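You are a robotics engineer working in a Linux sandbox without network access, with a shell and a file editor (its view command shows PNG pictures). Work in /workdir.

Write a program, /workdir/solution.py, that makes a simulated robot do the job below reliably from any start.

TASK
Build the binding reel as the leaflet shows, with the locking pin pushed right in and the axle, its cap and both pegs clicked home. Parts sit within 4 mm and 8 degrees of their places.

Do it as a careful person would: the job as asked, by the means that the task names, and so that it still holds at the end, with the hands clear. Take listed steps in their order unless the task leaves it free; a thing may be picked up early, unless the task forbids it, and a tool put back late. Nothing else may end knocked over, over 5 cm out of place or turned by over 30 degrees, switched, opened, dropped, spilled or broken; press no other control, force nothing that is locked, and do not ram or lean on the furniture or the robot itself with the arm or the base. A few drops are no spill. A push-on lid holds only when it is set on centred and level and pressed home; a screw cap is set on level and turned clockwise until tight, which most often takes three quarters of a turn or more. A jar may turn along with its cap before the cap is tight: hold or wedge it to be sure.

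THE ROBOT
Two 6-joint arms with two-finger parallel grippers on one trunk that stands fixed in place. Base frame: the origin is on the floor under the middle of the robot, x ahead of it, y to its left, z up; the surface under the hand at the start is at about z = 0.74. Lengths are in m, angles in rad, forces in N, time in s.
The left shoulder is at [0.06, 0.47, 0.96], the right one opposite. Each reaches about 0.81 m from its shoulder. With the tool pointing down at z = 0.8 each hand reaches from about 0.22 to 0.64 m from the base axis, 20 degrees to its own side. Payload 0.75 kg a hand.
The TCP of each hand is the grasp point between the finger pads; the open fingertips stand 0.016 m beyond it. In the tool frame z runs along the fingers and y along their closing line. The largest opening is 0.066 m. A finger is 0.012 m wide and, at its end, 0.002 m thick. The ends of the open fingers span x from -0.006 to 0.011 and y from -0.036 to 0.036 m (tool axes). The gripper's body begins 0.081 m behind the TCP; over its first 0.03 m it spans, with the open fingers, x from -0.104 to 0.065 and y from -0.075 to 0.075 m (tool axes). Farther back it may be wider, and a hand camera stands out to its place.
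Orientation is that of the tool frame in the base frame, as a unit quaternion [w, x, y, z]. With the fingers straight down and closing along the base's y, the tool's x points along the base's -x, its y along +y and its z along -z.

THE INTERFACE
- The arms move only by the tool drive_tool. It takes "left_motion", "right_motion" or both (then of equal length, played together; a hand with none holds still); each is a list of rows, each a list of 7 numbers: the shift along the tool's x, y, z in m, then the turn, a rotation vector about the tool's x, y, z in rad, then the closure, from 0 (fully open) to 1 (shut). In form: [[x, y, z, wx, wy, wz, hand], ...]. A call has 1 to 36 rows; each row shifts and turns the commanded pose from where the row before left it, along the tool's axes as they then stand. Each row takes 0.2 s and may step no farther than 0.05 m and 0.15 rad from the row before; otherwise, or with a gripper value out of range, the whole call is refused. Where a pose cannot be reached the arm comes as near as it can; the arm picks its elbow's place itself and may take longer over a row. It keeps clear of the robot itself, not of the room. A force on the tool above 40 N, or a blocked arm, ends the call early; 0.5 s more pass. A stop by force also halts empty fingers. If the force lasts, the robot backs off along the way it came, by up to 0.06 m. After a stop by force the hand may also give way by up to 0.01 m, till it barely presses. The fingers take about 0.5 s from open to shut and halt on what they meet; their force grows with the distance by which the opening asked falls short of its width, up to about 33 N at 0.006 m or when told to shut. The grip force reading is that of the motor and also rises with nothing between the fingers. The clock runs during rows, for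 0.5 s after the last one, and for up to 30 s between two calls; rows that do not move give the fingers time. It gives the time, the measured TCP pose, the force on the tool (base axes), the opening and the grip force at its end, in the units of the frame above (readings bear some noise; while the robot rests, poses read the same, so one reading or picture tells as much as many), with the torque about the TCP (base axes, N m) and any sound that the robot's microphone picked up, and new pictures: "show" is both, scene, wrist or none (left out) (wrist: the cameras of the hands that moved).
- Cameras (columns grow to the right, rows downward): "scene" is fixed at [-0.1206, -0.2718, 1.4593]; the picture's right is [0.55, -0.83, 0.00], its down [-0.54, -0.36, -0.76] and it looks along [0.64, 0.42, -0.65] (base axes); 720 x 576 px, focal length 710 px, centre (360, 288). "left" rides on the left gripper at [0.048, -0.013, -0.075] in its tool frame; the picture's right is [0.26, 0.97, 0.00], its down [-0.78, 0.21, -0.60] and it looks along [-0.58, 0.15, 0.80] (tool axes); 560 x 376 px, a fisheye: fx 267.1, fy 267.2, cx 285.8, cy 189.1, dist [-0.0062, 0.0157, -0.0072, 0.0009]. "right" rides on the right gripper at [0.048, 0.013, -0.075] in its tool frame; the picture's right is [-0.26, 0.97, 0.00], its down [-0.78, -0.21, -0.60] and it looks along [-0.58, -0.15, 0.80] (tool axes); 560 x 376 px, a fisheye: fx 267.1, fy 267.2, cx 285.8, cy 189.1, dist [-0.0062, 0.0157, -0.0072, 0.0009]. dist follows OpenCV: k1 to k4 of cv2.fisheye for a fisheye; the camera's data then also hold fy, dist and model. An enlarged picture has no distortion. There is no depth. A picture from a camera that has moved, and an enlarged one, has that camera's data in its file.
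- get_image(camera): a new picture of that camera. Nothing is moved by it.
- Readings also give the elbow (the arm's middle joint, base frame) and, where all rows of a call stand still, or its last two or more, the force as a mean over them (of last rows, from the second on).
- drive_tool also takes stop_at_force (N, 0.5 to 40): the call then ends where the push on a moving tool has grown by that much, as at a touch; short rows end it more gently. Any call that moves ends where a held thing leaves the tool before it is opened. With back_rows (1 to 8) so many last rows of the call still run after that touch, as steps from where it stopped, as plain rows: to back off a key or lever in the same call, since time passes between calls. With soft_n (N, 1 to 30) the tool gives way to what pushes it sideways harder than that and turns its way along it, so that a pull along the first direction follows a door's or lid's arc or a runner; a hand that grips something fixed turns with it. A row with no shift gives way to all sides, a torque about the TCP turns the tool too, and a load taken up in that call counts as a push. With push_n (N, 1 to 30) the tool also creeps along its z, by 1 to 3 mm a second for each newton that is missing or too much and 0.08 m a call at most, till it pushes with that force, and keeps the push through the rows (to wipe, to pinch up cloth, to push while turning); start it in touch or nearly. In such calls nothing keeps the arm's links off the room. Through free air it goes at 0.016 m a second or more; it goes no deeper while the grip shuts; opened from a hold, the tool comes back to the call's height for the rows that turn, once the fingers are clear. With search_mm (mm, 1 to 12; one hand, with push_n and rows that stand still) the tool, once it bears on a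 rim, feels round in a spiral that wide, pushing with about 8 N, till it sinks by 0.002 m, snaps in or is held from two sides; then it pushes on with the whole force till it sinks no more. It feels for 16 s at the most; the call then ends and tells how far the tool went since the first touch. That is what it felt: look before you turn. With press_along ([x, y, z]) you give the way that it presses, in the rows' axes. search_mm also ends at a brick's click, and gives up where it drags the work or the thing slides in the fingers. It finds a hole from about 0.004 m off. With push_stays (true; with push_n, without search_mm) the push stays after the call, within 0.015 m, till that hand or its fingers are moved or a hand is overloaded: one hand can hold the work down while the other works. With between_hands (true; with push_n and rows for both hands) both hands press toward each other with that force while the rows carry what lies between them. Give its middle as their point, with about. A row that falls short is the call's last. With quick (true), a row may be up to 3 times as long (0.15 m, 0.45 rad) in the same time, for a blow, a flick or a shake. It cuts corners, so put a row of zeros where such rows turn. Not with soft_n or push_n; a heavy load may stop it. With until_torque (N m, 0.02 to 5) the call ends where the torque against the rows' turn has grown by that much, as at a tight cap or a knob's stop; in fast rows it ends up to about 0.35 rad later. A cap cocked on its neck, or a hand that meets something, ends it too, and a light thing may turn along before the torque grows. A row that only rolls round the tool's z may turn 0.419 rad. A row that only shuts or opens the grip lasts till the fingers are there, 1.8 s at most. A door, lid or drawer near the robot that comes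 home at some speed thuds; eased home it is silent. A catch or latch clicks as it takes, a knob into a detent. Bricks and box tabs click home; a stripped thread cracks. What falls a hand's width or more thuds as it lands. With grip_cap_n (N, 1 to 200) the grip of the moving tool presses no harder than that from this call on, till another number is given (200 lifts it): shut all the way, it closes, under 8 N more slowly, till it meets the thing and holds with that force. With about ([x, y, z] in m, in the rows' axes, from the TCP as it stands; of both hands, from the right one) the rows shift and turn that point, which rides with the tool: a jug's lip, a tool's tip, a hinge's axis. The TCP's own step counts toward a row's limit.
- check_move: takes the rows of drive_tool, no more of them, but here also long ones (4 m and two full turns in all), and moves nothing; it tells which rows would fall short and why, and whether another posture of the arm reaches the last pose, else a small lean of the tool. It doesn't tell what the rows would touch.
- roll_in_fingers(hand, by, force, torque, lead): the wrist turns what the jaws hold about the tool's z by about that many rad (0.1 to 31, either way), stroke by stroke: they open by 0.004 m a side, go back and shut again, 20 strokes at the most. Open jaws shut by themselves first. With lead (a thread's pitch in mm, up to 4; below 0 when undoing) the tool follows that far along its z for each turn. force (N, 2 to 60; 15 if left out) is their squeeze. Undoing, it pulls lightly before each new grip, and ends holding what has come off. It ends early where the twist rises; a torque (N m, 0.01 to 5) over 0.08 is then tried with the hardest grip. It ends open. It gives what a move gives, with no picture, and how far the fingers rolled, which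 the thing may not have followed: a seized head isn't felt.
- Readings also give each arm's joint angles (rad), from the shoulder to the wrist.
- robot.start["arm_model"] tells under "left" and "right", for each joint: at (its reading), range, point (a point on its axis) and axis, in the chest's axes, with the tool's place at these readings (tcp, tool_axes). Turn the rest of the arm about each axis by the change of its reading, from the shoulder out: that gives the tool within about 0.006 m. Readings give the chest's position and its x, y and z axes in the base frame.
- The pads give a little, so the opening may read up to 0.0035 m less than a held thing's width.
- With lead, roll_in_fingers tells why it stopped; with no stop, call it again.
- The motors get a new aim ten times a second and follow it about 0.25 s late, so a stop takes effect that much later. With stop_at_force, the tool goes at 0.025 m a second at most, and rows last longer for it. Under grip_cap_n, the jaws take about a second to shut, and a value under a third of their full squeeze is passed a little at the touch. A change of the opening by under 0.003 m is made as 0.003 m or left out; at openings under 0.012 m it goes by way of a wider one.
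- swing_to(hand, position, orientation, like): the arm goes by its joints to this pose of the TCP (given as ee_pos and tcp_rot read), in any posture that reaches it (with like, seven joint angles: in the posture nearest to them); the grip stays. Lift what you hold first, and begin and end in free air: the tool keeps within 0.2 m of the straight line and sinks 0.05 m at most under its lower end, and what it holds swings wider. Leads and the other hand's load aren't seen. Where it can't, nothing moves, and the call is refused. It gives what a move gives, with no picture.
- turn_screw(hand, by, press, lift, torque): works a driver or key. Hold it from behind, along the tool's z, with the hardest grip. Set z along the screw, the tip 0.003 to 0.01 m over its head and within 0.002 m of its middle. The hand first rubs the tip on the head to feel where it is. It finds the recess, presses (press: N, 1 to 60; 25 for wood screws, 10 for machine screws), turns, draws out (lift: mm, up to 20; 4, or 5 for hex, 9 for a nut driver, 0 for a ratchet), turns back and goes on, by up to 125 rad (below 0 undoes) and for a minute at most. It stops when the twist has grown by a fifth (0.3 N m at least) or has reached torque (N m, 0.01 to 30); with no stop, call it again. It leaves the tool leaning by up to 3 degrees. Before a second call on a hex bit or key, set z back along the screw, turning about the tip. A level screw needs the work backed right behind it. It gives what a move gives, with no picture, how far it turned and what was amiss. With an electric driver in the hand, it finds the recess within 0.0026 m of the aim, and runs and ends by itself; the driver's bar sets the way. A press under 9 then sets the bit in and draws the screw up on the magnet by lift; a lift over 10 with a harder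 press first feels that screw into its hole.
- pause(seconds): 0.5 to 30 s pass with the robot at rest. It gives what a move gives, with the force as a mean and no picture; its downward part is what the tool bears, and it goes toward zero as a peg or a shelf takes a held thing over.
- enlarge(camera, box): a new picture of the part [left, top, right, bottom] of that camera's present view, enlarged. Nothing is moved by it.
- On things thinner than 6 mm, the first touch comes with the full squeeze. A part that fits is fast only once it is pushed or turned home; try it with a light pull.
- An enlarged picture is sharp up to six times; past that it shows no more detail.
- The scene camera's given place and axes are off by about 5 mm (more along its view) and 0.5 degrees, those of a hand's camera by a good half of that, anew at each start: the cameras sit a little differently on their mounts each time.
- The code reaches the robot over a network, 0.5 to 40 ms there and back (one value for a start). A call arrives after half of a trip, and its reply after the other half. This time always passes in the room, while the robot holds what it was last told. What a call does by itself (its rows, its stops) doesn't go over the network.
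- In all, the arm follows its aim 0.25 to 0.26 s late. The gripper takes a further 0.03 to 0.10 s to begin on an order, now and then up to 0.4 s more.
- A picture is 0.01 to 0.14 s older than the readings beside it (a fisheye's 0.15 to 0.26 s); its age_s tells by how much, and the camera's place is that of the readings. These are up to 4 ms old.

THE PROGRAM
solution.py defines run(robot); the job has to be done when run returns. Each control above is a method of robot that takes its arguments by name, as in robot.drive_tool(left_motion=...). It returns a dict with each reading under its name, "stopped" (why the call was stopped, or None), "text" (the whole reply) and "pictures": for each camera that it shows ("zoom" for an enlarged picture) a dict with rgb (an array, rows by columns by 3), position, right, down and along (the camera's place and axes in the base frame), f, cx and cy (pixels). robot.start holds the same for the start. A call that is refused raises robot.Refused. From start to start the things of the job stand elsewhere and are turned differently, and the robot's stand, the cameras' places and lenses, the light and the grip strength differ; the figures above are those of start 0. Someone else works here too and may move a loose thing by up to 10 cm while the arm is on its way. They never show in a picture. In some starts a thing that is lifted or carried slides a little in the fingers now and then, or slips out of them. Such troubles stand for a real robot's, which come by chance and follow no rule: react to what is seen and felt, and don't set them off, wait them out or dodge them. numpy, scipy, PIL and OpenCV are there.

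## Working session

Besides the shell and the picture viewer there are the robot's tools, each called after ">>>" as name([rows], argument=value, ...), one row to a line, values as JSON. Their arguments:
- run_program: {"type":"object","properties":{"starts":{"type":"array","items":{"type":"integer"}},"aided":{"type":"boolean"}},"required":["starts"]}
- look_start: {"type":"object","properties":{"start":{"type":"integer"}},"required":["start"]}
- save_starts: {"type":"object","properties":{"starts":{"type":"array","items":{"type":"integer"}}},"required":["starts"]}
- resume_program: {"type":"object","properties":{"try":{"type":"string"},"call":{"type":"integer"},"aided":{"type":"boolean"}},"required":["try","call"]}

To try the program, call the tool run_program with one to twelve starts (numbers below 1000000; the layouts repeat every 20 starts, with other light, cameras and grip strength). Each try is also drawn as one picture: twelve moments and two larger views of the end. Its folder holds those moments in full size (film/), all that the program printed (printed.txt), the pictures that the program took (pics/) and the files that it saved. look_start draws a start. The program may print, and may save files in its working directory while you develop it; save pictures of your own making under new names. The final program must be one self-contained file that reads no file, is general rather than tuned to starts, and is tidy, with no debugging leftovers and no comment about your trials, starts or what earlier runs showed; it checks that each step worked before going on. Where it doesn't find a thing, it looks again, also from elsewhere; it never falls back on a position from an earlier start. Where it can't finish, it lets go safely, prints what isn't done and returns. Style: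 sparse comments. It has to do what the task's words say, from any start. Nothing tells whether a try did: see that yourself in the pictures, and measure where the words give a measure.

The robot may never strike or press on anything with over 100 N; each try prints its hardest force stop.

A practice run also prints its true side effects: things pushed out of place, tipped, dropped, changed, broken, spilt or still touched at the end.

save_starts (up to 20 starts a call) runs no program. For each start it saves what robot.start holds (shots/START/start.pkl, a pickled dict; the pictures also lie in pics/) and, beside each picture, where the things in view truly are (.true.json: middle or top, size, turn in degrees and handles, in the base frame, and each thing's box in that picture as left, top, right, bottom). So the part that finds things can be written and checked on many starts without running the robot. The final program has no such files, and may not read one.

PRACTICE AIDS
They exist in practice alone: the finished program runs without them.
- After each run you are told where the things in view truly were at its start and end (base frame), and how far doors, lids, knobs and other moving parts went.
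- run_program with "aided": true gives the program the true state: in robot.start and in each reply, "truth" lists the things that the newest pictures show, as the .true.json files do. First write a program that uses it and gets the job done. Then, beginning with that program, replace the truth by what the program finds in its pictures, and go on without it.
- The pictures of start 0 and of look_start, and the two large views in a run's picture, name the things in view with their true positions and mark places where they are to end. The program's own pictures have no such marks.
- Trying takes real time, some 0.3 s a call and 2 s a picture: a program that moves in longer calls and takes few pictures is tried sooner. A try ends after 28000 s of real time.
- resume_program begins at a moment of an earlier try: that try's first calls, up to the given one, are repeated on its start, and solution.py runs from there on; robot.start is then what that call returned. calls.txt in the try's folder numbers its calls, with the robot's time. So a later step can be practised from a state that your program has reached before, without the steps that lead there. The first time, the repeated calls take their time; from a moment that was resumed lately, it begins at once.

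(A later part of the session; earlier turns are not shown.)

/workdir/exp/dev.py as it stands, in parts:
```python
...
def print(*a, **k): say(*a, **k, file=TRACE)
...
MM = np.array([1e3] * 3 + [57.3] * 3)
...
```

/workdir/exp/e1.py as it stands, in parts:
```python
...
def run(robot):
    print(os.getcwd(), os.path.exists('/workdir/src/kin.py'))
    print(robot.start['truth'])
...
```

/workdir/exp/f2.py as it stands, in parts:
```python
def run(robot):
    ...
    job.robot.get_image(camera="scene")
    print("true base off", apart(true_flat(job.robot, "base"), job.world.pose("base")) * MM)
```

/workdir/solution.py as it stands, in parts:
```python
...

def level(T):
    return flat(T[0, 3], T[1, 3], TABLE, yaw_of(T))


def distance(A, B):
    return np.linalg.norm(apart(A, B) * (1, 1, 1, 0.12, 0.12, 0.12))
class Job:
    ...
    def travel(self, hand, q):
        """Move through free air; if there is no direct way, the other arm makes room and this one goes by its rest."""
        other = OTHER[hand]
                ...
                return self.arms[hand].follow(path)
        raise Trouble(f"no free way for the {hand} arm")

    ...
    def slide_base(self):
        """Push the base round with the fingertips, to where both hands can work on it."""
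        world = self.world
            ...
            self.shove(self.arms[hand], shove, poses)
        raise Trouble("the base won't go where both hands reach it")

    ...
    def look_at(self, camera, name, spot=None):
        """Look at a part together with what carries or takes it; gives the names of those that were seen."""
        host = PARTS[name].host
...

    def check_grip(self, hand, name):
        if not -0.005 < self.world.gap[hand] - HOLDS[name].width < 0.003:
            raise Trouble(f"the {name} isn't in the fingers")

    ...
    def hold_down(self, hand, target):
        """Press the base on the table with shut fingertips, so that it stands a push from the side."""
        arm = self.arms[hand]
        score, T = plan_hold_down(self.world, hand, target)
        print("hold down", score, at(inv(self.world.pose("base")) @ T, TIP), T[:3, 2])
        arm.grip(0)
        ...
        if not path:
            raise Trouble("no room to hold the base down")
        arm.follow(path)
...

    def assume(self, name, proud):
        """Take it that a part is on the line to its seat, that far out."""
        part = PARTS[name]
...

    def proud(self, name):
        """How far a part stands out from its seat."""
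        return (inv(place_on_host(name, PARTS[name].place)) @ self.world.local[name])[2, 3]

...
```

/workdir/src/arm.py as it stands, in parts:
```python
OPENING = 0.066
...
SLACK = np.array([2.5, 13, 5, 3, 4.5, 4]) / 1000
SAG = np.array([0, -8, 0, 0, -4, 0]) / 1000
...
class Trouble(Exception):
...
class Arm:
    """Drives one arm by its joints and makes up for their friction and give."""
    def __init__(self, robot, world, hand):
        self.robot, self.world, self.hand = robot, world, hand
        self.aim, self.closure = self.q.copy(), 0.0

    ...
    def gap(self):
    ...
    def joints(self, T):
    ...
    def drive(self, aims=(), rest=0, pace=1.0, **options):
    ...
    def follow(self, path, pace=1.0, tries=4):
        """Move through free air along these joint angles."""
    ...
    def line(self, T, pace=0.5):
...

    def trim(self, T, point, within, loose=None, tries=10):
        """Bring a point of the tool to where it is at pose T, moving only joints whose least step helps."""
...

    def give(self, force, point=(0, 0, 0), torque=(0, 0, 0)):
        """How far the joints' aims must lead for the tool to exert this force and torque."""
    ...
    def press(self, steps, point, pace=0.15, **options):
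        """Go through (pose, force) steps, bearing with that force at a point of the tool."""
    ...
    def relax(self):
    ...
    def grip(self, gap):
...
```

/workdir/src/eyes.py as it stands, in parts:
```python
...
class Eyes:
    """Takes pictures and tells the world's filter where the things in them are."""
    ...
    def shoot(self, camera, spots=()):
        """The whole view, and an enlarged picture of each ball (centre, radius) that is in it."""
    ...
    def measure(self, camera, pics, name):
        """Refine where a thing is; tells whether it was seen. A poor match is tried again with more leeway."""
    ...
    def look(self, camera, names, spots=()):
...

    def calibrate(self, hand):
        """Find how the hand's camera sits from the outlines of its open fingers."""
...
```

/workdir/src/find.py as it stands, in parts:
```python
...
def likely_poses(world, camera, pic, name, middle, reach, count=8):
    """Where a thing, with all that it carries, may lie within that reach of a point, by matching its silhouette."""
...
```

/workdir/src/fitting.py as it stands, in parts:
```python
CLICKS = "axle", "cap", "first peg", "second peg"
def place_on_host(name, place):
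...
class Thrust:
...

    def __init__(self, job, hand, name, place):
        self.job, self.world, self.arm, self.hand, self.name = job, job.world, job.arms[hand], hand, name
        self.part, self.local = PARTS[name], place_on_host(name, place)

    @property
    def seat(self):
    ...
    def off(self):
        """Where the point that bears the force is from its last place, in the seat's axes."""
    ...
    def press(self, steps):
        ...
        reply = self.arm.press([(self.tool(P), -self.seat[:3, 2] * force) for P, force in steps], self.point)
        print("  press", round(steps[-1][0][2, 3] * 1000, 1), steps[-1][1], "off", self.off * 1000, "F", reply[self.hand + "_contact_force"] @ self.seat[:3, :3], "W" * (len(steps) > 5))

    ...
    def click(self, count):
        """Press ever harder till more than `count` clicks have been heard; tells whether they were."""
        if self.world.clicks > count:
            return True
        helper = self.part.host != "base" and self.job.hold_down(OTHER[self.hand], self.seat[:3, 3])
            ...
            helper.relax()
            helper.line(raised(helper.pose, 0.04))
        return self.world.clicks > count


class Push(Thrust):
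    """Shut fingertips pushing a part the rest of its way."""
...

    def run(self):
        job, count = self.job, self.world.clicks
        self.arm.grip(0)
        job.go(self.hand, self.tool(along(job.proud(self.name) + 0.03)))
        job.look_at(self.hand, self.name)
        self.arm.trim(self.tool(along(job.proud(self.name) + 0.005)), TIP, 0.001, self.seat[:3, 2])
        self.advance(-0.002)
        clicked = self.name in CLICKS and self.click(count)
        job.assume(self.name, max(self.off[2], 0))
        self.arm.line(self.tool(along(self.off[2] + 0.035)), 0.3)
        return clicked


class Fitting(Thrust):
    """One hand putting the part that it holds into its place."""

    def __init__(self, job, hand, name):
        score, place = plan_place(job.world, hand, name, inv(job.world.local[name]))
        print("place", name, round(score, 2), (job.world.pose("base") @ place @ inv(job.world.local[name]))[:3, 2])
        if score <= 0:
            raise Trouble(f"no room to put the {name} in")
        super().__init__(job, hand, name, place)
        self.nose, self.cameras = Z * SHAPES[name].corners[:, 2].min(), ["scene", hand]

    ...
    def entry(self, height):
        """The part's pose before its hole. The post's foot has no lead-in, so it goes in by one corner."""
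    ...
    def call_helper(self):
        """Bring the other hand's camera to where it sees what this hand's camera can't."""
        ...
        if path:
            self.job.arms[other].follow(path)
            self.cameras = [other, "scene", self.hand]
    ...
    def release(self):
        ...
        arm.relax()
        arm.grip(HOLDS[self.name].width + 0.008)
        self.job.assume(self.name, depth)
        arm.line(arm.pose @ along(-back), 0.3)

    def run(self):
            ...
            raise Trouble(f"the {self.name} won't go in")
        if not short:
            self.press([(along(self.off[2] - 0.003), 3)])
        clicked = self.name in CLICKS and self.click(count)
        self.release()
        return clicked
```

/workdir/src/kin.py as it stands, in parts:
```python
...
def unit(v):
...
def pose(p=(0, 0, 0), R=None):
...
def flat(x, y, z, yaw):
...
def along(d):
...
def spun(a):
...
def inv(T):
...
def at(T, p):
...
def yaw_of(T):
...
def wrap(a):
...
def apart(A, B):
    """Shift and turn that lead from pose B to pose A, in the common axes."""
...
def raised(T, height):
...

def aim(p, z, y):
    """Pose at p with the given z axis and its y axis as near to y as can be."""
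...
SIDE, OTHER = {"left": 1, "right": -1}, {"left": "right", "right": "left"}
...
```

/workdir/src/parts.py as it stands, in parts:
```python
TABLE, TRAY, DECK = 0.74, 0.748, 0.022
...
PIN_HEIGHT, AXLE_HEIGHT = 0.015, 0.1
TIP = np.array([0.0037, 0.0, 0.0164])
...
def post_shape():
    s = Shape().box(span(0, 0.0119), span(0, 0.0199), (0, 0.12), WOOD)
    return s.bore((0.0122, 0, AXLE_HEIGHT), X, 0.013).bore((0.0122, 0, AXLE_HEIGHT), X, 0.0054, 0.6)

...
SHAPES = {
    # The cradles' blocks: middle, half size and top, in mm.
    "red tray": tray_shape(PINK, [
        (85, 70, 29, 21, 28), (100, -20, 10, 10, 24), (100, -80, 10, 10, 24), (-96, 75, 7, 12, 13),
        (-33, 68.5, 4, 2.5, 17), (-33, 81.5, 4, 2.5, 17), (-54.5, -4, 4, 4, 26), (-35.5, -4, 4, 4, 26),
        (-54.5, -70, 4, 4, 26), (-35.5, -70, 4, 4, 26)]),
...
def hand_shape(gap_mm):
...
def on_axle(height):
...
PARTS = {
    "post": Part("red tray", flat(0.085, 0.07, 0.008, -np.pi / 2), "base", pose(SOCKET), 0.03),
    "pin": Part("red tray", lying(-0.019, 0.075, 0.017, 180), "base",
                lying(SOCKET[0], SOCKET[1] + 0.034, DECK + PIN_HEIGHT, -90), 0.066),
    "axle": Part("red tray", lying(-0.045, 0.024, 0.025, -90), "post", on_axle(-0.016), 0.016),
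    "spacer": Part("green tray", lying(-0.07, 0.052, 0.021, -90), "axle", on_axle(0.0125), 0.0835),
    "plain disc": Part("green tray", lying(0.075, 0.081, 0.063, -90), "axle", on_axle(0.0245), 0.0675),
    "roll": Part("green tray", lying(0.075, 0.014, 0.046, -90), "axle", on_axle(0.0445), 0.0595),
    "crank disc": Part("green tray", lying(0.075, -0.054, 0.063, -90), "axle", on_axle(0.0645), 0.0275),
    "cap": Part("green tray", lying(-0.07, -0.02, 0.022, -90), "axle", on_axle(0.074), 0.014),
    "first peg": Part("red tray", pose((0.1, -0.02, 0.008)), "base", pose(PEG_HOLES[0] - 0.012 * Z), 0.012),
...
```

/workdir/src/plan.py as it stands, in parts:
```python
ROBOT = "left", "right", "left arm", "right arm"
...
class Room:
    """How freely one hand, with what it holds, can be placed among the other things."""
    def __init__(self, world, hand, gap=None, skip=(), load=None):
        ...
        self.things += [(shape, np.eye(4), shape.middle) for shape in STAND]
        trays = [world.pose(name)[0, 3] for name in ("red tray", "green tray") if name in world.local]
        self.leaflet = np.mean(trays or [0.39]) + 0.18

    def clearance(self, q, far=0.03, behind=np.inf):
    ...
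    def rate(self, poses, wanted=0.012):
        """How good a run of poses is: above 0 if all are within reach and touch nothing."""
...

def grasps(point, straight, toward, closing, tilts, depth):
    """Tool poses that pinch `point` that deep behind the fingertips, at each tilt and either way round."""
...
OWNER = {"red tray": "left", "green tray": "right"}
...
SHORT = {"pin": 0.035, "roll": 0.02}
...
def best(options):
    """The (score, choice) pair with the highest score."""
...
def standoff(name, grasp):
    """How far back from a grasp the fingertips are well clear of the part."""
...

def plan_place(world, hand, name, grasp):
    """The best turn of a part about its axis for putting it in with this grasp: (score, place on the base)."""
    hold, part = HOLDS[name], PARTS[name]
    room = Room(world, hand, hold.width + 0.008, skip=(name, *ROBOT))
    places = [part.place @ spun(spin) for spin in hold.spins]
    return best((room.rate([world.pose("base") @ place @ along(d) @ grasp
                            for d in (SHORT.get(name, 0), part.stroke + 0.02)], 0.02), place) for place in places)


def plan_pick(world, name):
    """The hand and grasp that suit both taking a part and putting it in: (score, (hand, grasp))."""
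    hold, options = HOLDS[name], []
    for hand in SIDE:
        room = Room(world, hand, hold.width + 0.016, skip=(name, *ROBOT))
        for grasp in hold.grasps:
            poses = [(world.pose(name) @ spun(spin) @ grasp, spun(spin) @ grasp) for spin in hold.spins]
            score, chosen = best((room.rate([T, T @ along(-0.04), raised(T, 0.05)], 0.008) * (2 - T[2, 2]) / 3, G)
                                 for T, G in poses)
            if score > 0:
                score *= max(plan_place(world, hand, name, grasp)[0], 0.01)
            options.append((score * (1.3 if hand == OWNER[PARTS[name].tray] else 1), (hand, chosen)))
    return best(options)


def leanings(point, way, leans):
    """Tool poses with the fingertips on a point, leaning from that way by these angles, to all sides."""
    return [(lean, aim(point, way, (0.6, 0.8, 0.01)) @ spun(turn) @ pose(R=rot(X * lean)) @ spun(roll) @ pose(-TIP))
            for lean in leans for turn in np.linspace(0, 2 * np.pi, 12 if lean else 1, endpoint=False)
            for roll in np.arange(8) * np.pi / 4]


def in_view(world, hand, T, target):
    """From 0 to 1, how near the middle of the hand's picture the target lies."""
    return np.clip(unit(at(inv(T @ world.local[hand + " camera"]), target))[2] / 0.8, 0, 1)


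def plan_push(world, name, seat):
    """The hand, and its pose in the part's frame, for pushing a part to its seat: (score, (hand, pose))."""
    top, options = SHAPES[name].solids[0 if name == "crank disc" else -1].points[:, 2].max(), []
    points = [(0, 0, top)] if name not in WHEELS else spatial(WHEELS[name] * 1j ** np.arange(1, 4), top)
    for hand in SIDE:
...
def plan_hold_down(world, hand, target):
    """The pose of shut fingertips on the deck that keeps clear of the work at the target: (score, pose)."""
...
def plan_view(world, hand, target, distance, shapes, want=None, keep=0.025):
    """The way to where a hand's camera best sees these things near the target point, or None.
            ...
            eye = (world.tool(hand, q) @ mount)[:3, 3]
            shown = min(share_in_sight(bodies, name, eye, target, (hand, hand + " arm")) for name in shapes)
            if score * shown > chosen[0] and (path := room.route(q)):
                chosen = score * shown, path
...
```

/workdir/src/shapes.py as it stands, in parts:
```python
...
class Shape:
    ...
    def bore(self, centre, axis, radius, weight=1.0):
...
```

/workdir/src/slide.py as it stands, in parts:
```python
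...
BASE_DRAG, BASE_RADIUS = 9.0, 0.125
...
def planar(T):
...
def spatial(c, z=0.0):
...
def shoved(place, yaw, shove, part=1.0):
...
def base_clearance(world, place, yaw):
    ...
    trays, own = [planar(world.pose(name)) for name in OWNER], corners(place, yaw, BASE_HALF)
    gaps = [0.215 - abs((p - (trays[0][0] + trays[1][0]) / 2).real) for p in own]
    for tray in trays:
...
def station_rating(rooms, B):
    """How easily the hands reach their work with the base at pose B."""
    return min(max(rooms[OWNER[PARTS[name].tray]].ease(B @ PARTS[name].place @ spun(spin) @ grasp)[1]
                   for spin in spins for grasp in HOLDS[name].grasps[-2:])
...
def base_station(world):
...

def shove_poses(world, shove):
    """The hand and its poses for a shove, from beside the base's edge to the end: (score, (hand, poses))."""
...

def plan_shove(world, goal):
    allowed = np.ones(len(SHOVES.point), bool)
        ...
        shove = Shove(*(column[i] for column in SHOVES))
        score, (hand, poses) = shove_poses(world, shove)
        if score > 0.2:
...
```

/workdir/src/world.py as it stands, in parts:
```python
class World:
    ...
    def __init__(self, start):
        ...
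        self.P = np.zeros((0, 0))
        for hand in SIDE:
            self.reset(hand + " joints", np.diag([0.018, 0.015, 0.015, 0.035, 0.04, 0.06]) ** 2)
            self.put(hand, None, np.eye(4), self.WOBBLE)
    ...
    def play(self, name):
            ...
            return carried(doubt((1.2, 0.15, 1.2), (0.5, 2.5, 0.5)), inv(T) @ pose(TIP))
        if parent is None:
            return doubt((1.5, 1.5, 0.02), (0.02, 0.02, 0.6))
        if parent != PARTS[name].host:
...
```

```bash
cd /workdir; cp -r src src_ctx4; python3 - <<'EOF'
def edit(p, *pairs):
    s=open(p).read()
    for a,b in pairs:
        assert s.count(a)==1,(p,a,s.count(a))
        s=s.replace(a,b)
    open(p,'w').write(s)

edit('src/parts.py',
 ('on_axle(0.0125), 0.0835','on_axle(0.0143), 0.0817'),('on_axle(0.0245), 0.0675','on_axle(0.0263), 0.0657'),
 ('on_axle(0.0445), 0.0595','on_axle(0.0463), 0.0577'),('on_axle(0.0645), 0.0275','on_axle(0.0663), 0.0257'),
 ('on_axle(0.074), 0.014','on_axle(0.0715), 0.0165'),
 ('''    return s.bore((0.0122, 0, AXLE_HEIGHT), X, 0.013)''','''    s.bore((0, 0.0199, PIN_HEIGHT), Y, 0.0048).bore((0, -0.0199, PIN_HEIGHT), Y, 0.0048)
    return s.bore((0.0122, 0, AXLE_HEIGHT), X, 0.013)'''))
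edit('src/world.py',('        if parent is None:\n            return doubt((1.5','        if name not in PARTS:\n            return doubt((1.5'))
edit('src/arm.py',
 ('self.aim, self.closure = self.q.copy(), 0.0','self.aim, self.closure, self.haven = self.q.copy(), 0.0, None'),
 ('''    def trim(self''','''    def leave(self, T):
        """End a piece of close work at a pose in free air."""
        self.line(T, 0.3)
        self.haven = None

    def trim(self'''))
edit('src/eyes.py',
 ('''    def calibrate(self''','''    def find(self, camera, name, middle, reach, least, spots=()):
        """Search the view for a thing that lies loose; tells whether a match of at least that share was found."""
        world, pics, options = self.world, self.shoot(camera, spots), []
        view = inv(world.pose(camera + " camera"))
        others = {other: (shape, view @ T) for other, (shape, T) in world.bodies().items()}
        load = {member: inv(others[name][1]) @ others.pop(member)[1] for member in world.family(name)[::-1]}
        for score, T in likely_poses(world, camera, pics[0], name, middle, reach):
            around = [*others.values(), *[(SHAPES[member], view @ T @ load[member]) for member in load if member != name]]
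            leeway = doubt((8, 8, 10), 3) if name in SUPPORTS else carried(doubt(4, 7), pose(SHAPES[name].middle))
            seen = fit(pics, SHAPES[name], view @ T, leeway, around)
            if seen and seen.share > least and seen.support > 30 and score > 0.5:
                options.append((score * seen.share ** 3, T, seen))
        if options:
            _, T, seen = max(options, key=lambda option: option[0])
            if name in SUPPORTS:
                world.put(name, None, level(T), doubt((30, 30, 0.3), (0.1, 0.1, 10)))
            else:
                world.put(name, None, T, carried(doubt((30, 30, 5), 10), pose(SHAPES[name].middle, T[:3, :3].T)))
            world.observe(camera + " camera", name, seen)
        return bool(options)

    def calibrate(self'''))
edit('src/kin.py',('''def aim(p''','''def level(T):
    return flat(T[0, 3], T[1, 3], TABLE, yaw_of(T))


def aim(p'''))
s=open('src/plan.py').read()
i,j=s.index('def grasps('),s.index('OWNER = ')
s=s[:i]+'''Grasp = namedtuple("Grasp", "pose width")


def grasps(point, straight, toward, closing, tilts, depth, width):
    """Grasps that pinch `point` that deep behind the fingertips, at each tilt and either way round."""
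    return [Grasp(aim(point, np.cos(t) * straight + np.sin(t) * toward, k * closing) @ pose(Z * depth - TIP), width)
            for t in np.radians(tilts) for k in (1, -1)]


ANY_SPIN = np.radians(np.arange(-180, 180, 10))
# In the part's frame: how it is best taken, how else if it lies awkwardly, and how it may be turned about its z.
Hold = namedtuple("Hold", "grasps spare spins")
PEG_HOLD = Hold(grasps((0, 0, 0.033), -Z, X, Y, (25, 40), 0.006, 0.014),
                grasps((0, 0, 0.033), -Z, X, Y, (52,), 0.003, 0.014)
                + grasps((0, 0, 0.018), X, Z, Y, (0, 30), 0.003, 0.014), ANY_SPIN)
HOLDS = {
    "post": Hold(grasps((0, 0, 0.07), -Z, Y, X, (15, 25, 35), 0.01, 0.024),
                 grasps((0, 0, 0.08), -Z, Y, X, (-50, -25, 50), 0.005, 0.024)
                 + grasps((0, 0, 0.08), -Z, X, Y, (-50, -25, 25, 50), 0.003, 0.04)
                 + grasps((0, 0, 0.04), Z, Y, X, (-75, 75), 0.005, 0.024)
                 + grasps((0, 0, 0.04), Z, X, Y, (-75, 75), 0.003, 0.04), [0]),
    "pin": Hold(grasps((0, 0, 0.042), X, -Z, Y, (28, 35), 0.004, 0.008),
                grasps((0, 0, 0.045), X, -Z, Y, (15,), 0.003, 0.008)
                + grasps((0, 0, 0.076), X, -Z, Y, (0, 30), 0.004, 0.018)
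                + grasps((0, 0, 0.025), X, Z, Y, (15,), 0.0025, 0.008), ANY_SPIN),
    "axle": Hold(grasps((0, 0, 0.064), X, -Z, Y, (0, 15, 30), 0.008, 0.01),
                 grasps((0, 0, 0.058), X, -Z, Y, (0, 20), 0.0035, 0.01)
                 + grasps((0, 0, 0.035), X, Z, Y, (15,), 0.0035, 0.01), ANY_SPIN),
    "spacer": Hold(grasps((0, 0, 0), X, -Z, Y, (0, 20, 40), 0.003, 0.026),
                   grasps((0, 0, 0.001), X, -Z, Y, (55,), 0.003, 0.026)
                   + grasps((0, 0, 0.003), X, -Z, Y, (90,), 0.003, 0.026), ANY_SPIN),
    "plain disc": Hold(grasps((-0.033, 0, 0), X, Y, Z, (0,), 0, 0.008), [], ANY_SPIN),
    "roll": Hold(grasps((-0.025, 0, 0), X, Y, Z, (0,), 0, 0.032), [], ANY_SPIN),
    "crank disc": Hold(grasps((-0.041, 0, 0), X, Y, Z, (0,), 0, 0.008), [], ANY_SPIN),
    "cap": Hold(grasps((0, 0, 0.01), X, -Z, Y, (0, 20, 40), 0.003, 0.027),
                grasps((0, 0, 0.011), X, -Z, Y, (55, 90), 0.003, 0.027)
                + grasps((0, 0, 0.006), X, Z, Y, (60, 90), 0.003, 0.027), ANY_SPIN),
    "first peg": PEG_HOLD,
    "second peg": PEG_HOLD,
    "bar": Hold(grasps((-0.028, 0, 0.007), -Z, X, Y, (25, 33, 40), 0.003, 0.022),
                grasps((0, 0, 0.007), -Z, X, Y, (0, 25), 0.003, 0.022)
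                + grasps((0.01, 0, 0.006), Y, X, Z, (0, 180), 0.004, 0.012), [0, np.pi]),
}
'''+s[j:]
i,j=s.index('def plan_place('),s.index('def leanings(')
s=s[:i]+'''def plan_place(world, hand, name, grasp):
    """The best turn of a part about its axis for putting it in with this grasp: (score, place on the base)."""
    part, room = PARTS[name], Room(world, hand, grasp.width + 0.008, skip=(name, *ROBOT))
    places = [part.place @ spun(spin) for spin in HOLDS[name].spins]
    return best((room.rate([world.pose("base") @ place @ along(d) @ grasp.pose
                            for d in (SHORT.get(name, 0), part.stroke + 0.02)], 0.02), place) for place in places)


def compatible(held, taken):
    """Whether one hand can take a part with one grasp while the other holds it with another."""
    giver, taker = hand_shape(round(held.width * 1000) + 6), hand_shape(round(taken.width * 1000) + 14)
    for out, back in ((0, 0), (0.012, 0), (0, 0.012), (0.03, 0), (0, 0.03)):
        T = along(out) @ inv(held.pose) @ taken.pose @ along(-back)
        if min(giver.clearance(at(T, taker.skin), 0.004).min(), taker.clearance(at(inv(T), giver.skin), 0.004).min()) < 0.003:
            return False
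    return True


class Choices:
    """The ways to take a part, from where it lies or out of the other hand."""

    def __init__(self, world, name):
        self.world, self.name, self.hold, self.rated = world, name, HOLDS[name], {}
        self.grasps = self.hold.grasps + self.hold.spare

    def turned(self, i, step=1):
        spins = self.hold.spins
        return [Grasp(spun(spin) @ self.grasps[i].pose, self.grasps[i].width) for spin in spins[::step if len(spins) > 2 else 1]]

    def direct(self, hand, i):
        if (hand, i) not in self.rated:
            self.rated[hand, i] = plan_place(self.world, hand, self.name, self.grasps[i])[0]
        return self.rated[hand, i]

    def worth(self, hand, i):
        """How well the part goes in from this grasp, if need be by way of the other hand."""
        if self.direct(hand, i) > 0.05:
            return self.direct(hand, i)
        for j in sorted(range(len(self.grasps)), key=lambda j: -self.direct(OTHER[hand], j)):
            if any(compatible(self.grasps[i], taken) for taken in self.turned(j, 3)):
                return 0.03 * max(self.direct(OTHER[hand], j), 0.02)
        return 0

    def pick(self):
        """The hand and grasp that suit both taking the part and putting it in: (score, (hand, grasp))."""
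        world, options = self.world, [(0, None)]
        for i, (_, width) in enumerate(self.grasps):
            if i == len(self.hold.grasps) and best(options)[0] > 0.1:
                break
            for hand in SIDE:
                room = Room(world, hand, width + 0.016, skip=(self.name, *ROBOT))
                poses = [(world.pose(self.name) @ grasp.pose, grasp) for grasp in self.turned(i)]
                score, grasp = best([(0, None)] + [
                    (room.rate([T, T @ along(-0.04), raised(T, 0.05)], 0.008) * (2 - T[2, 2]) / 3, grasp)
                    for T, grasp in poses if T[2, 2] < -0.4])
                score *= 1.3 if hand == OWNER[PARTS[self.name].tray] else 1
                if score > best(options)[0]:
                    options.append((score * self.worth(hand, i), (hand, grasp)))
        return best(options)

    def hand_over(self):
        """Where the hand that has the part offers it, and the other hand's grasp: (score, (pose, grasp))."""
        world, giver, options = self.world, self.world.parent[self.name], [(0, None)]
        taker, held = OTHER[giver], Grasp(inv(world.local[self.name]), world.gap[giver])
        rooms = {hand: Room(world, hand, skip=(self.name, *ROBOT)) for hand in SIDE}
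        offers = [(rooms[giver].rate([T], 0.03), T) for point in ((0.37, 0, 0.92), (0.37, 0.05, 1.0))
                  for _, T in leanings(point, (0.3, -SIDE[giver], -0.6), (0, 0.45, 0.9))]
        for i in sorted(range(len(self.grasps)), key=lambda i: -self.worth(taker, i)):
            for grasp in self.turned(i, 3):
                if 0.6 * self.worth(taker, i) > best(options)[0] and compatible(held, grasp):
                    reaches = [(score, T, T @ inv(held.pose) @ grasp.pose) for score, T in offers if score > 0.4]
                    options += [(self.worth(taker, i) * score * rooms[taker].rate([N, N @ along(-0.06)], 0.03), (T, grasp))
                                for score, T, N in reaches if (N[1, 2] - T[1, 2]) * SIDE[giver] > 0.7]
        return best(options)


'''+s[j:]
s=s.replace('''for name in shapes)
            if score * shown''','''for name in shapes) if shapes else 1
            if score * shown''')
s=s.replace('''        trays = [world.pose(name)[0, 3] for name in ("red tray", "green tray") if name in world.local]
        self.leaflet = np.mean(trays or [0.39]) + 0.18''','''        self.leaflet = np.mean([world.pose(name)[0, 3] for name in OWNER]) + 0.18''')
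open('src/plan.py','w').write(s)
edit('src/slide.py',('spun(spin) @ grasp)[1]','spun(spin) @ grasp.pose)[1]'),
 ('''    gaps = [0.215 - abs((p - (trays[0][0] + trays[1][0]) / 2).real) for p in own]''','''    gaps = [0.21 - abs((p - (trays[0][0] + trays[1][0]) / 2).real + 0.005) for p in own]'''))
EOF
cat > src/job.py <<'EOF'


NOWHERE = pose((0.39, 0.2, -1))
LOOKOUTS = [np.array([x, y, TABLE]) for x in (0.36, 0.54) for y in np.arange(-0.25, 0.7, 0.22)]


def distance(A, B):
    return np.linalg.norm(apart(A, B) * (1, 1, 1, 0.12, 0.12, 0.12))


class Job:
    def __init__(self, robot):
        self.robot, self.world = robot, World(robot.start)
        self.eyes = Eyes(robot, self.world)
        self.arms = {hand: Arm(robot, self.world, hand) for hand in SIDE}
        self.width, self.worker, self.found = {}, "left", None
        for name in (*SUPPORTS, *PARTS):
            self.world.put(name, None, NOWHERE, doubt(1, 1))
        for name, part in PARTS.items():
            if part.cradle is not None:
                self.world.put(name, part.tray, part.cradle,
                               carried(doubt((1.5, 1.5, 0.5), (1, 1, 4)), pose(R=part.cradle[:3, :3].T)))

    def holds(self, hand):
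        return hand in self.world.parent.values() and len(self.world.family(hand)) > 2

    def rest_joints(self, hand):
        return self.world.joints_for(hand, aim((0.3, 0.47 * SIDE[hand] - 0.05, 1.04), -Z, Y))

    def route(self, hand, path):
        arm = self.arms[hand]
        arm.haven = None
        arm.follow(path)
        arm.haven = arm.pose

    def travel(self, hand, q):
        """Move through free air; if there is no direct way, the other arm makes room and this one goes by its rest."""
        other = OTHER[hand]
        for mover, goal in ((None, None), (other, self.rest_joints(other)), (hand, self.rest_joints(hand))):
            path = mover and Room(self.world, mover).route(goal)
            if path:
                self.route(mover, path)
            free = Room(self.world, hand, skip=SHAPES).clearance(q, 0.04, -0.02) > 0.02 or mover
            path = free and Room(self.world, hand).route(q)
            if path:
                return self.route(hand, path)
        raise Trouble(f"no free way for the {hand} arm")

    def go(self, hand, T):
        self.travel(hand, self.arms[hand].joints(T))

    def park(self, hand):
        if np.abs(self.arms[hand].q - self.rest_joints(hand)).max() > 0.1:
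            self.travel(hand, self.rest_joints(hand))

    def spot(self, name):
        return at(self.world.pose(name), SHAPES[name].middle), SHAPES[name].radius * 1.1 + 0.008

    def vantage(self, target, distance, shapes=(), way=-Z):
        """Bring a camera, if it can be that of a free hand, to look at a point about that way; gives the hand."""
        for hand in sorted(SIDE, key=lambda hand: (self.holds(hand), SIDE[hand] * (0.06 - target[1]))):
            if np.linalg.norm(self.arms[OTHER[hand]].pose[:2, 3] - target[:2]) < 0.3:
                self.park(OTHER[hand])
            if not self.holds(hand) and self.arms[hand].gap < 0.05:
                self.arms[hand].grip(OPENING)
            path = plan_view(self.world, hand, target, distance, shapes, lambda sight: max(sight @ way, 0.05))
            if path:
                self.route(hand, path)
                return hand

    def make_sure(self, name):
        """Find a thing once more from close by."""
        middle, radius = self.spot(name)
        hand = self.vantage(middle, 0.32 if name in SUPPORTS else 0.17, [name])
        if not hand:
            return False
        self.eyes.look(hand, [other for other in SUPPORTS if other != name and self.world.pose(other)[2, 3] > 0])
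        return self.eyes.find(hand, name, middle[:2], (0.025, 0.025), 0.6, [(middle, radius + 0.015)])

    def search(self, name, near):
        """Look for a thing with the scene camera, then with the hands' cameras, first near a point and then all over."""
        print("SEARCH", name, near)
        for hand in SIDE:
            self.park(hand)
        near, old = np.r_[near[:2], TABLE], self.world.pose(name)
        targets = [near] + sorted(LOOKOUTS, key=lambda target: np.linalg.norm(target - near))
        views = [(near, unit(way)) for way in (Y - Z, -Y - Z, X - Z)]
        for view in [None, (near, -Z), *[(target, -Z) for target in targets[1:3]], *views, *[(t, -Z) for t in targets[3:]]]:
            camera = self.vantage(view[0], 0.3, way=view[1]) if view else "scene"
            if camera and self.eyes.find(camera, name, TABLE_MIDDLE, TABLE_HALF, 0.5):
                if self.make_sure(name):
                    self.found = name
                    return
                self.world.put(name, None, old, doubt(1, 1))
        raise Trouble(f"the {name} is nowhere to be seen")

    def survey(self):
        for hand in SIDE:
            self.arms[hand].grip(OPENING)
            self.eyes.calibrate(hand)
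        for name, y in (("green tray", -0.1), ("red tray", 0.5), ("base", 0.2)):
            self.search(name, (0.45, y))
        self.search("bar", self.spot("red tray")[0])

    def slide_base(self):
        """Push the base round with the fingertips, to where both hands can work on it."""
        world = self.world
        for _ in range(30):
            goal, B = base_station(world), world.pose("base")
            rooms = {hand: Room(world, hand) for hand in SIDE}
            print("base off", apart(B, goal)[[0, 1, 5]] * MM[[0, 1, 5]], round(station_rating(rooms, B), 2), round(station_rating(rooms, goal), 2))
            if (distance(B, goal) < 0.035 and abs(wrap(yaw_of(B) - 3.02)) < 0.25
                    and station_rating(rooms, B) > min(station_rating(rooms, goal) - 0.12, 0.7)):
                return
            shove, hand, poses = plan_shove(world, goal, [hand for hand in SIDE if not self.holds(hand)])
            try:
                self.shove(self.arms[hand], shove, poses)
            except Trouble as trouble:
                self.recover(trouble)
                self.search("base", self.spot("base")[0])
        raise Trouble("the base won't go where both hands reach it")

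    def shove(self, arm, shove, poses):
        world, B = self.world, self.world.pose("base")
        arm.grip(0)
        self.go(arm.hand, raised(poses[0], 0.05))
        world.loosen("base", doubt((1, 1, 0), (0, 0, 0.5)))
        if not self.eyes.look(arm.hand, ["base"]) and not self.eyes.look("scene", ["base"]):
            raise Trouble("the base isn't where it was")
        poses = [level(world.pose("base")) @ inv(level(B)) @ T for T in poses]
        place, yaw = planar(world.pose("base"))
        arm.line(poses[0])
        arm.line(poses[1], 0.3)
        drag = BASE_DRAG / np.hypot(1, (np.conj(shove.point) * shove.force).imag / BASE_RADIUS)
        aims = []
        for T, t in zip(poses[1:], np.linspace(0, 1, 5)):
            force = spatial(drag * shove.force * np.exp(1j * shoved(place, yaw, shove, t)[1]), -1.5)
            q = arm.joints(T)
            aims.append(q + SAG + SLACK * np.clip((arm.joints(poses[-1]) - arm.q) / 0.01, -1, 1) + arm.give(force, TIP))
        arm.drive(aims, pace=0.3)
        print("  shove", arm.hand, np.round(shove, 3), poses[0][:3, 2], "end", apart(arm.pose @ pose(TIP), poses[-1] @ pose(TIP))[:3] * 1000, self.robot.last[arm.hand + "_contact_force"])
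        place, yaw = shoved(place, yaw, shove)
        world.put("base", None, flat(place.real, place.imag, TABLE, yaw), doubt((7, 7, 0.3), (0.1, 0.1, 4)))
        arm.line(pose(-0.01 * unit(force)) @ arm.pose)
        arm.leave(raised(arm.pose, 0.06))
        if "base" not in self.eyes.look(arm.hand, ["base", *OWNER]) and not self.eyes.look("scene", ["base"]):
            raise Trouble("the base didn't slide as expected")
        print("  miss", step_of(flat(place.real, place.imag, TABLE, yaw), world.pose("base"))[[0, 1, 5]] * MM[[0, 1, 5]], "of", np.degrees(wrap(yaw - yaw_of(B))).round())

    def look_at(self, camera, name, spot=None):
        """Look at a part together with what carries or takes it; gives the names of those that were seen."""
        host = PARTS[name].host
        names = ([PARTS[host].host] if host != "base" else []) + [host, name]
        return self.eyes.look(camera, names, [spot or self.spot(name)])

    def gripping(self, hand):
        return abs(self.world.gap[hand] - self.width[hand]) < 0.0035

    def check_grip(self, hand, name):
        if not self.gripping(hand):
            raise Trouble(f"the {name} isn't in the fingers")

    def fetch(self, name):
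        """Take a part from where it lies, or out of the other hand."""
        world, giver = self.world, self.world.parent[name]
        if giver in SIDE:
            score, choice = Choices(world, name).hand_over()
            if not choice:
                raise Trouble(f"the {name} can't be passed from hand to hand")
            self.go(giver, choice[0])
            hand, (grasp, width) = OTHER[giver], choice[1]
        else:
            score, choice = Choices(world, name).pick()
            if not choice:
                raise Trouble(f"the {name} lies where the fingers can't take it")
            hand, (grasp, width) = choice
            self.park(OTHER[hand])
        print("fetch", name, "from", giver, hand, round(score, 2), (world.pose(name) @ grasp)[:3, 2])
        arm, self.width[hand] = self.arms[hand], width - 0.001
        arm.grip(width + (0.014 if giver in SIDE else 0.022))
        self.go(hand, world.pose(name) @ grasp @ along(-standoff(name, grasp)))
        if giver in SIDE:
            world.shake(name)
            self.eyes.look(giver, [name], [self.spot(name)])
        seen = self.eyes.look(hand, [giver] * (giver in SUPPORTS) + [name], [self.spot(name)])
        if name not in seen and self.found != name and giver not in SIDE:
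            return self.search(name, self.spot(name)[0])
        self.found, T = None, world.pose(name) @ grasp
        arm.line(T @ along(-0.004), 0.3)
        print("  trim", arm.trim(T, TIP, 0.001, tries=6) * 1000)
        arm.grip(0)
        print("  gap", arm.gap, "off", step_of(T, arm.pose) * MM)
        if not self.gripping(hand):
            arm.grip(width + 0.014)
            world.loosen(name, 9 * world.play(name))
            raise Trouble(f"the fingers missed the {name}")
        world.attach(name, hand)
        tips = grasp @ pose(TIP)
        world.loosen(name, carried(doubt((1.5, 3, 1.5), (4, 3, 4)), tips))
        centred = np.linalg.inv(carried(doubt((50, 0.4, 50), (1.5, 50, 1.5)), tips))
        world.observe(hand, name, Fit(inv(grasp), centred, np.zeros(6), 1, 0))
        if giver in SIDE:
            arm.haven = None
            self.arms[giver].grip(self.width[giver] + 0.008)
            self.arms[giver].leave(self.arms[giver].pose @ along(-0.06))
        else:
            arm.leave(raised(arm.pose, 0.05))
        self.check_grip(hand, name)
        self.eyes.look(hand, [name], [self.spot(name)])
        print("  in hand", step_of(inv(grasp), world.local[name]) * MM)

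    def hold_down(self, hand, target):
        """Press the base on the table with shut fingertips, so that it stands a push from the side."""
        arm = self.arms[hand]
        score, T = plan_hold_down(self.world, hand, target)
        print("hold down", score, at(inv(self.world.pose("base")) @ T, TIP), T[:3, 2])
        arm.grip(0)
        path = score > 0 and Room(self.world, hand).route(arm.joints(raised(T, 0.03)))
        if not path:
            raise Trouble("no room to hold the base down")
        self.route(hand, path)
        arm.line(raised(T, 0.003), 0.3)
        for force in (4, 9, 13, 17, 21):
            r = arm.press([(raised(T, -0.002), -Z * force)], TIP)
            if r[hand + "_contact_force"][2] > 19:
                break
        print("  holding", r[hand + "_contact_force"], apart(arm.pose, T) * MM)
        return arm

    def assume(self, name, proud):
        """Take it that a part is on the line to its seat, that far out."""
        part = PARTS[name]
        self.world.put(name, part.host, place_on_host(name, part.place) @ along(proud), doubt((0.4, 0.4, 2), (1, 1, 0.5)))
        self.world.shake("base", part.host, *["post"] * (part.host == "axle"))

    def proud(self, name):
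        """How far a part stands out from its seat."""
        return (inv(place_on_host(name, PARTS[name].place)) @ self.world.local[name])[2, 3]

    def review(self, name):
        """See where on its line a part is that has been let go of; tells whether it is there at all."""
        if [camera for camera in (self.worker, "scene") if name in self.look_at(camera, name)]:
            return True
        believed, (middle, radius) = self.proud(name), self.spot(name)
        for way in (-Y - Z, X - Z, Y - Z):
            hand = self.vantage(middle, 0.17, [name], unit(way))
            if hand and name in self.look_at(hand, name):
                return True
            pics = hand and self.eyes.shoot(hand, [(middle, radius + PARTS[name].stroke / 2)])
            for proud in np.arange(0, PARTS[name].stroke, 0.008) if hand else ():
                self.assume(name, proud)
                if self.eyes.measure(hand, pics, name):
                    return True
            self.assume(name, believed)
        return False

    def lose(self, name):
        near = self.spot(name)[0]
        self.world.put(name, None, NOWHERE, doubt(1, 1))
        self.search(name, near)

    def recover(self, trouble):
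        """Take both hands back to free air."""
        print(f"Trying again: {trouble}.")
        for arm in self.arms.values():
            try:
                arm.relax()
                if arm.haven is not None:
                    arm.leave(arm.haven)
            except Trouble:
                arm.haven = None

    def next_step(self, name, count, pushes):
        """Do what a part needs next; tells whether it is home."""
        world, part, parent = self.world, PARTS[name], self.world.parent[name]
        if parent in SIDE and not self.gripping(parent):
            self.lose(name)
        elif parent in SIDE:
            score, place = plan_place(world, parent, name, Grasp(inv(world.local[name]), world.gap[parent]))
            print("place", name, round(score, 2), (world.pose("base") @ place @ inv(world.local[name]))[:3, 2])
            Fitting(self, parent, name, place).run(count) if score > 0 else self.fetch(name)
        elif world.pose(name)[2, 3] < 0:
            self.lose(name)
        elif parent != part.host:
            self.fetch(name)
        elif not self.review(name):
            self.lose(name)
        else:
            proud = self.proud(name)
            print("  proud", proud * 1000, step_of(place_on_host(name, part.place), world.local[name]) * MM, world.clicks > count)
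            if name in CLICKS:
                home = world.clicks > count or (len(pushes) > 1 and proud < 0.001)
            else:
                home = proud < (0.03 if name == "roll" else 0.0015 + 0.0005 * len(pushes))
            if home:
                return True
            pushes.append(proud)
            Push(self, name).run(count)

    def mount(self, name):
        count, pushes, troubles = self.world.clicks, [], []
        for _ in range(24):
            try:
                if self.next_step(name, count, pushes):
                    return
            except Trouble as trouble:
                troubles.append(str(trouble))
                if troubles.count(str(trouble)) > 2:
                    raise
                self.recover(trouble)
        raise Trouble(f"the {name} won't go home")


def run(robot):
    job = Job(robot)
    job.survey()
    job.slide_base()
    for name in PARTS:
        job.mount(name)
EOF
python3 - <<'EOF'
def edit(p, *pairs):
    s=open(p).read()
    for a,b in pairs:
        assert s.count(a)==1,(p,a,s.count(a))
        s=s.replace(a,b)
    open(p,'w').write(s)
edit('src/job.py',('return hand in self.world.parent.values() and len(self.world.family(hand)) > 2','return any(self.world.parent[name] == hand for name in PARTS)'))
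edit('src/slide.py',('def shove_poses(world, shove):','def shove_poses(world, shove, hands):'),
 ('''    for hand in SIDE:
        room = Room(world, hand, 0, skip=("base"''','''    for hand in hands:
        room = Room(world, hand, 0, skip=("base"'''),('def plan_shove(world, goal):','def plan_shove(world, goal, hands):'),('= shove_poses(world, shove)','= shove_poses(world, shove, hands)'))
edit('src/fitting.py',
 ('''        self.part, self.local = PARTS[name], place_on_host(name, place)
''','''        self.part, self.local, job.worker = PARTS[name], place_on_host(name, place), hand
'''),
 ('''        """Press ever harder till more than `count` clicks have been heard; tells whether they were."""
        if self.world.clicks > count:
            return True''','''        """Press ever harder till more than `count` clicks have been heard."""
        if self.name not in CLICKS or self.world.clicks > count:
            return'''),
 ('''            helper.line(raised(helper.pose, 0.04))
        return self.world.clicks > count
''','''            helper.leave(raised(helper.pose, 0.04))
'''),
 ('''    def run(self):
        job, count = self.job, self.world.clicks
''','''    def run(self, count):
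        job = self.job
'''),
 ('''        clicked = self.name in CLICKS and self.click(count)
        job.assume(self.name, max(self.off[2], 0))
        self.arm.line(self.tool(along(self.off[2] + 0.035)), 0.3)
        return clicked
''','''        self.click(count)
        job.assume(self.name, max(self.off[2], 0))
        self.arm.leave(self.tool(along(self.off[2] + 0.035)))
'''),
 ('''    def __init__(self, job, hand, name):
        score, place = plan_place(job.world, hand, name, inv(job.world.local[name]))
        print("place", name, round(score, 2), (job.world.pose("base") @ place @ inv(job.world.local[name]))[:3, 2])
        if score <= 0:
            raise Trouble(f"no room to put the {name} in")
''','''    def __init__(self, job, hand, name, place):
'''),
 ('self.job.arms[other].follow(path)','self.job.route(other, path)'),
 ('''        arm.grip(HOLDS[self.name].width + 0.008)
        self.job.assume(self.name, depth)
        arm.line(arm.pose @ along(-back), 0.3)''','''        arm.grip(self.job.width[self.hand] + 0.009)
        self.job.assume(self.name, depth)
        arm.haven = arm.pose @ along(-back)
        arm.leave(arm.haven)'''),
 ('''    def run(self):
        """Put the part in and let go of it; tells whether it clicked."""
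        job, count, short = self.job, self.world.clicks, SHORT.get(self.name, 0)
        job.go(self.hand, self.tool(self.entry(0.03)))
        self.look([self.hand])
        for attempt in range(5):
''','''    def run(self, count):
        """Put the part in and let go of it."""
        job, short = self.job, SHORT.get(self.name, 0)
        job.go(self.hand, self.tool(self.entry(0.03)))
        if not self.look([self.hand]) and not self.look(["scene"]):
            self.call_helper()
            if not self.look(self.cameras[:1]):
                job.search("base", job.spot("base")[0])
                return job.slide_base()
        for attempt in range(4):
'''),
 ('''        if not short:
            self.press([(along(self.off[2] - 0.003), 3)])
        clicked = self.name in CLICKS and self.click(count)
        self.release()
        return clicked''','''        try:
            if not short:
                self.press([(along(self.off[2] - 0.003), 3)])
            self.click(count)
        finally:
            self.release()'''))
EOF
sed -i 's/^def level(T):/def level(T):/' src/kin.py; ./build.sh && echo ok
```

```text
ok
```

```bash
cd /workdir; df -h . | tail -1; du -sh runs; cat tmp/p1.py; python3 - <<'EOF'
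def edit(p, *pairs):
    s=open(p).read()
    for a,b in pairs:
        assert s.count(a)==1,(p,a,s.count(a))
        s=s.replace(a,b)
    open(p,'w').write(s)
edit('src/eyes.py',('def find(self, camera, name, middle, reach, least, spots=()):','def find(self, camera, name, middle, reach, least, spots=(), again=False):'),
('''            if name in SUPPORTS:
                world.put''','''            off = step_of(world.between(camera + " camera", name)[0], seen.pose)
            if again and off @ np.linalg.solve(world.between(camera + " camera", name)[1] + doubt(1, 1), off) < 25:
                world.shake(name)
            elif name in SUPPORTS:
                world.put'''))
edit('src/job.py',('[(middle, radius + 0.015)])','[(middle, radius + 0.015)], again=True)'),
('''        self.search("bar", self.spot("red tray")[0])
''','''        self.search("bar", self.spot("red tray")[0])
        self.park("left")
        self.eyes.look("scene", SUPPORTS)
'''))
edit('src/fitting.py',('''                return job.slide_base()
''','''                job.slide_base()
                raise Trouble(f"the {self.name} and its place couldn't be seen together")
'''))
EOF
```

```text
/dev/vda        252G  4.5G   77G   6% /
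2.7G	runs
exec(open('/workdir/tmp/layouts.py').read().split("if __na"+"me__")[0])
def world_of(s):
    start=pickle.load(open(f'/workdir/shots/{s}/start.pkl','rb')); W=World(start); t=truths(s)
    if 'red parts tray' not in t: t['red parts tray']=[dict(centre=(np.array(t['reel post'][0]['centre'])-rot(Z*np.radians(t['reel post'][0]['yaw']+96))@[.085,.07,0]),yaw=t['reel post'][0]['yaw']+6)] if 'reel post' in t else None
    if t['red parts tray'] is None: return None
    def fl(n,tray=False):
        u=t[n][0]; yaw=np.radians(u['yaw'])
        return flat(*u['centre'][:2],TABLE,wrap(2*(yaw+np.pi/2))/2 if tray else yaw)
    c=doubt(1,1); W.put('base',None,fl('reel base'),c)
    for n in ('red','green'):
        if n+' parts tray' not in t: return None
        W.put(n+' tray',None,fl(n+' parts tray',True),c)
    for n,p in PARTS.items():
        W.put(n,p.tray,p.cradle if p.cradle is not None else inv(W.pose(p.tray))@fl('guide bar')@along(.008) if 'guide bar' in t else flat(.026,0,.008,0),c)
    return W
def goal_of(W):
    G=W.pose('green tray'); x=G[0,3]-.035
    y=.112
    while SHAPES['green tray'].clearance(at(inv(G)@flat(x,y,TABLE,np.pi),SHAPES['base'].skin)).min()<.022: y+=.003
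    return flat(x,y,TABLE,np.pi)
if __name__=='__main__':
  for s in map(int,sys.argv[1:]):
    W=world_of(s)
    if W is None: print(s,'no tray'); continue
    t=time.time(); W.local['base']=base_station(W); print(s,W.local['base'][:2,3],np.degrees(yaw_of(W.local['base'])).round(),end=' ')
    for n,p in PARTS.items():
        sc,(h,G)=plan_pick(W,n); s2,place=plan_place(W,h,n,G)
        A=W.pose(n)@G; B=W.pose('base')@place@G
        if len(sys.argv)<4: print(f'  {n:11s} {h} {sc/max(s2,.01):.2f} {s2:.2f} pick z',A[:3,2],'x',A[:3,0],'place z',B[:3,2],'x',B[:3,0],W.joints_for(h,B))
        else: print(f'{n[:3]}{h[0].upper()} {sc/max(s2,.01):.1f}/{s2:.1f}',end=' ')
        W.put(n,'base',p.place,doubt(1,1))
    print('%.0fs'%(time.time()-t))
```

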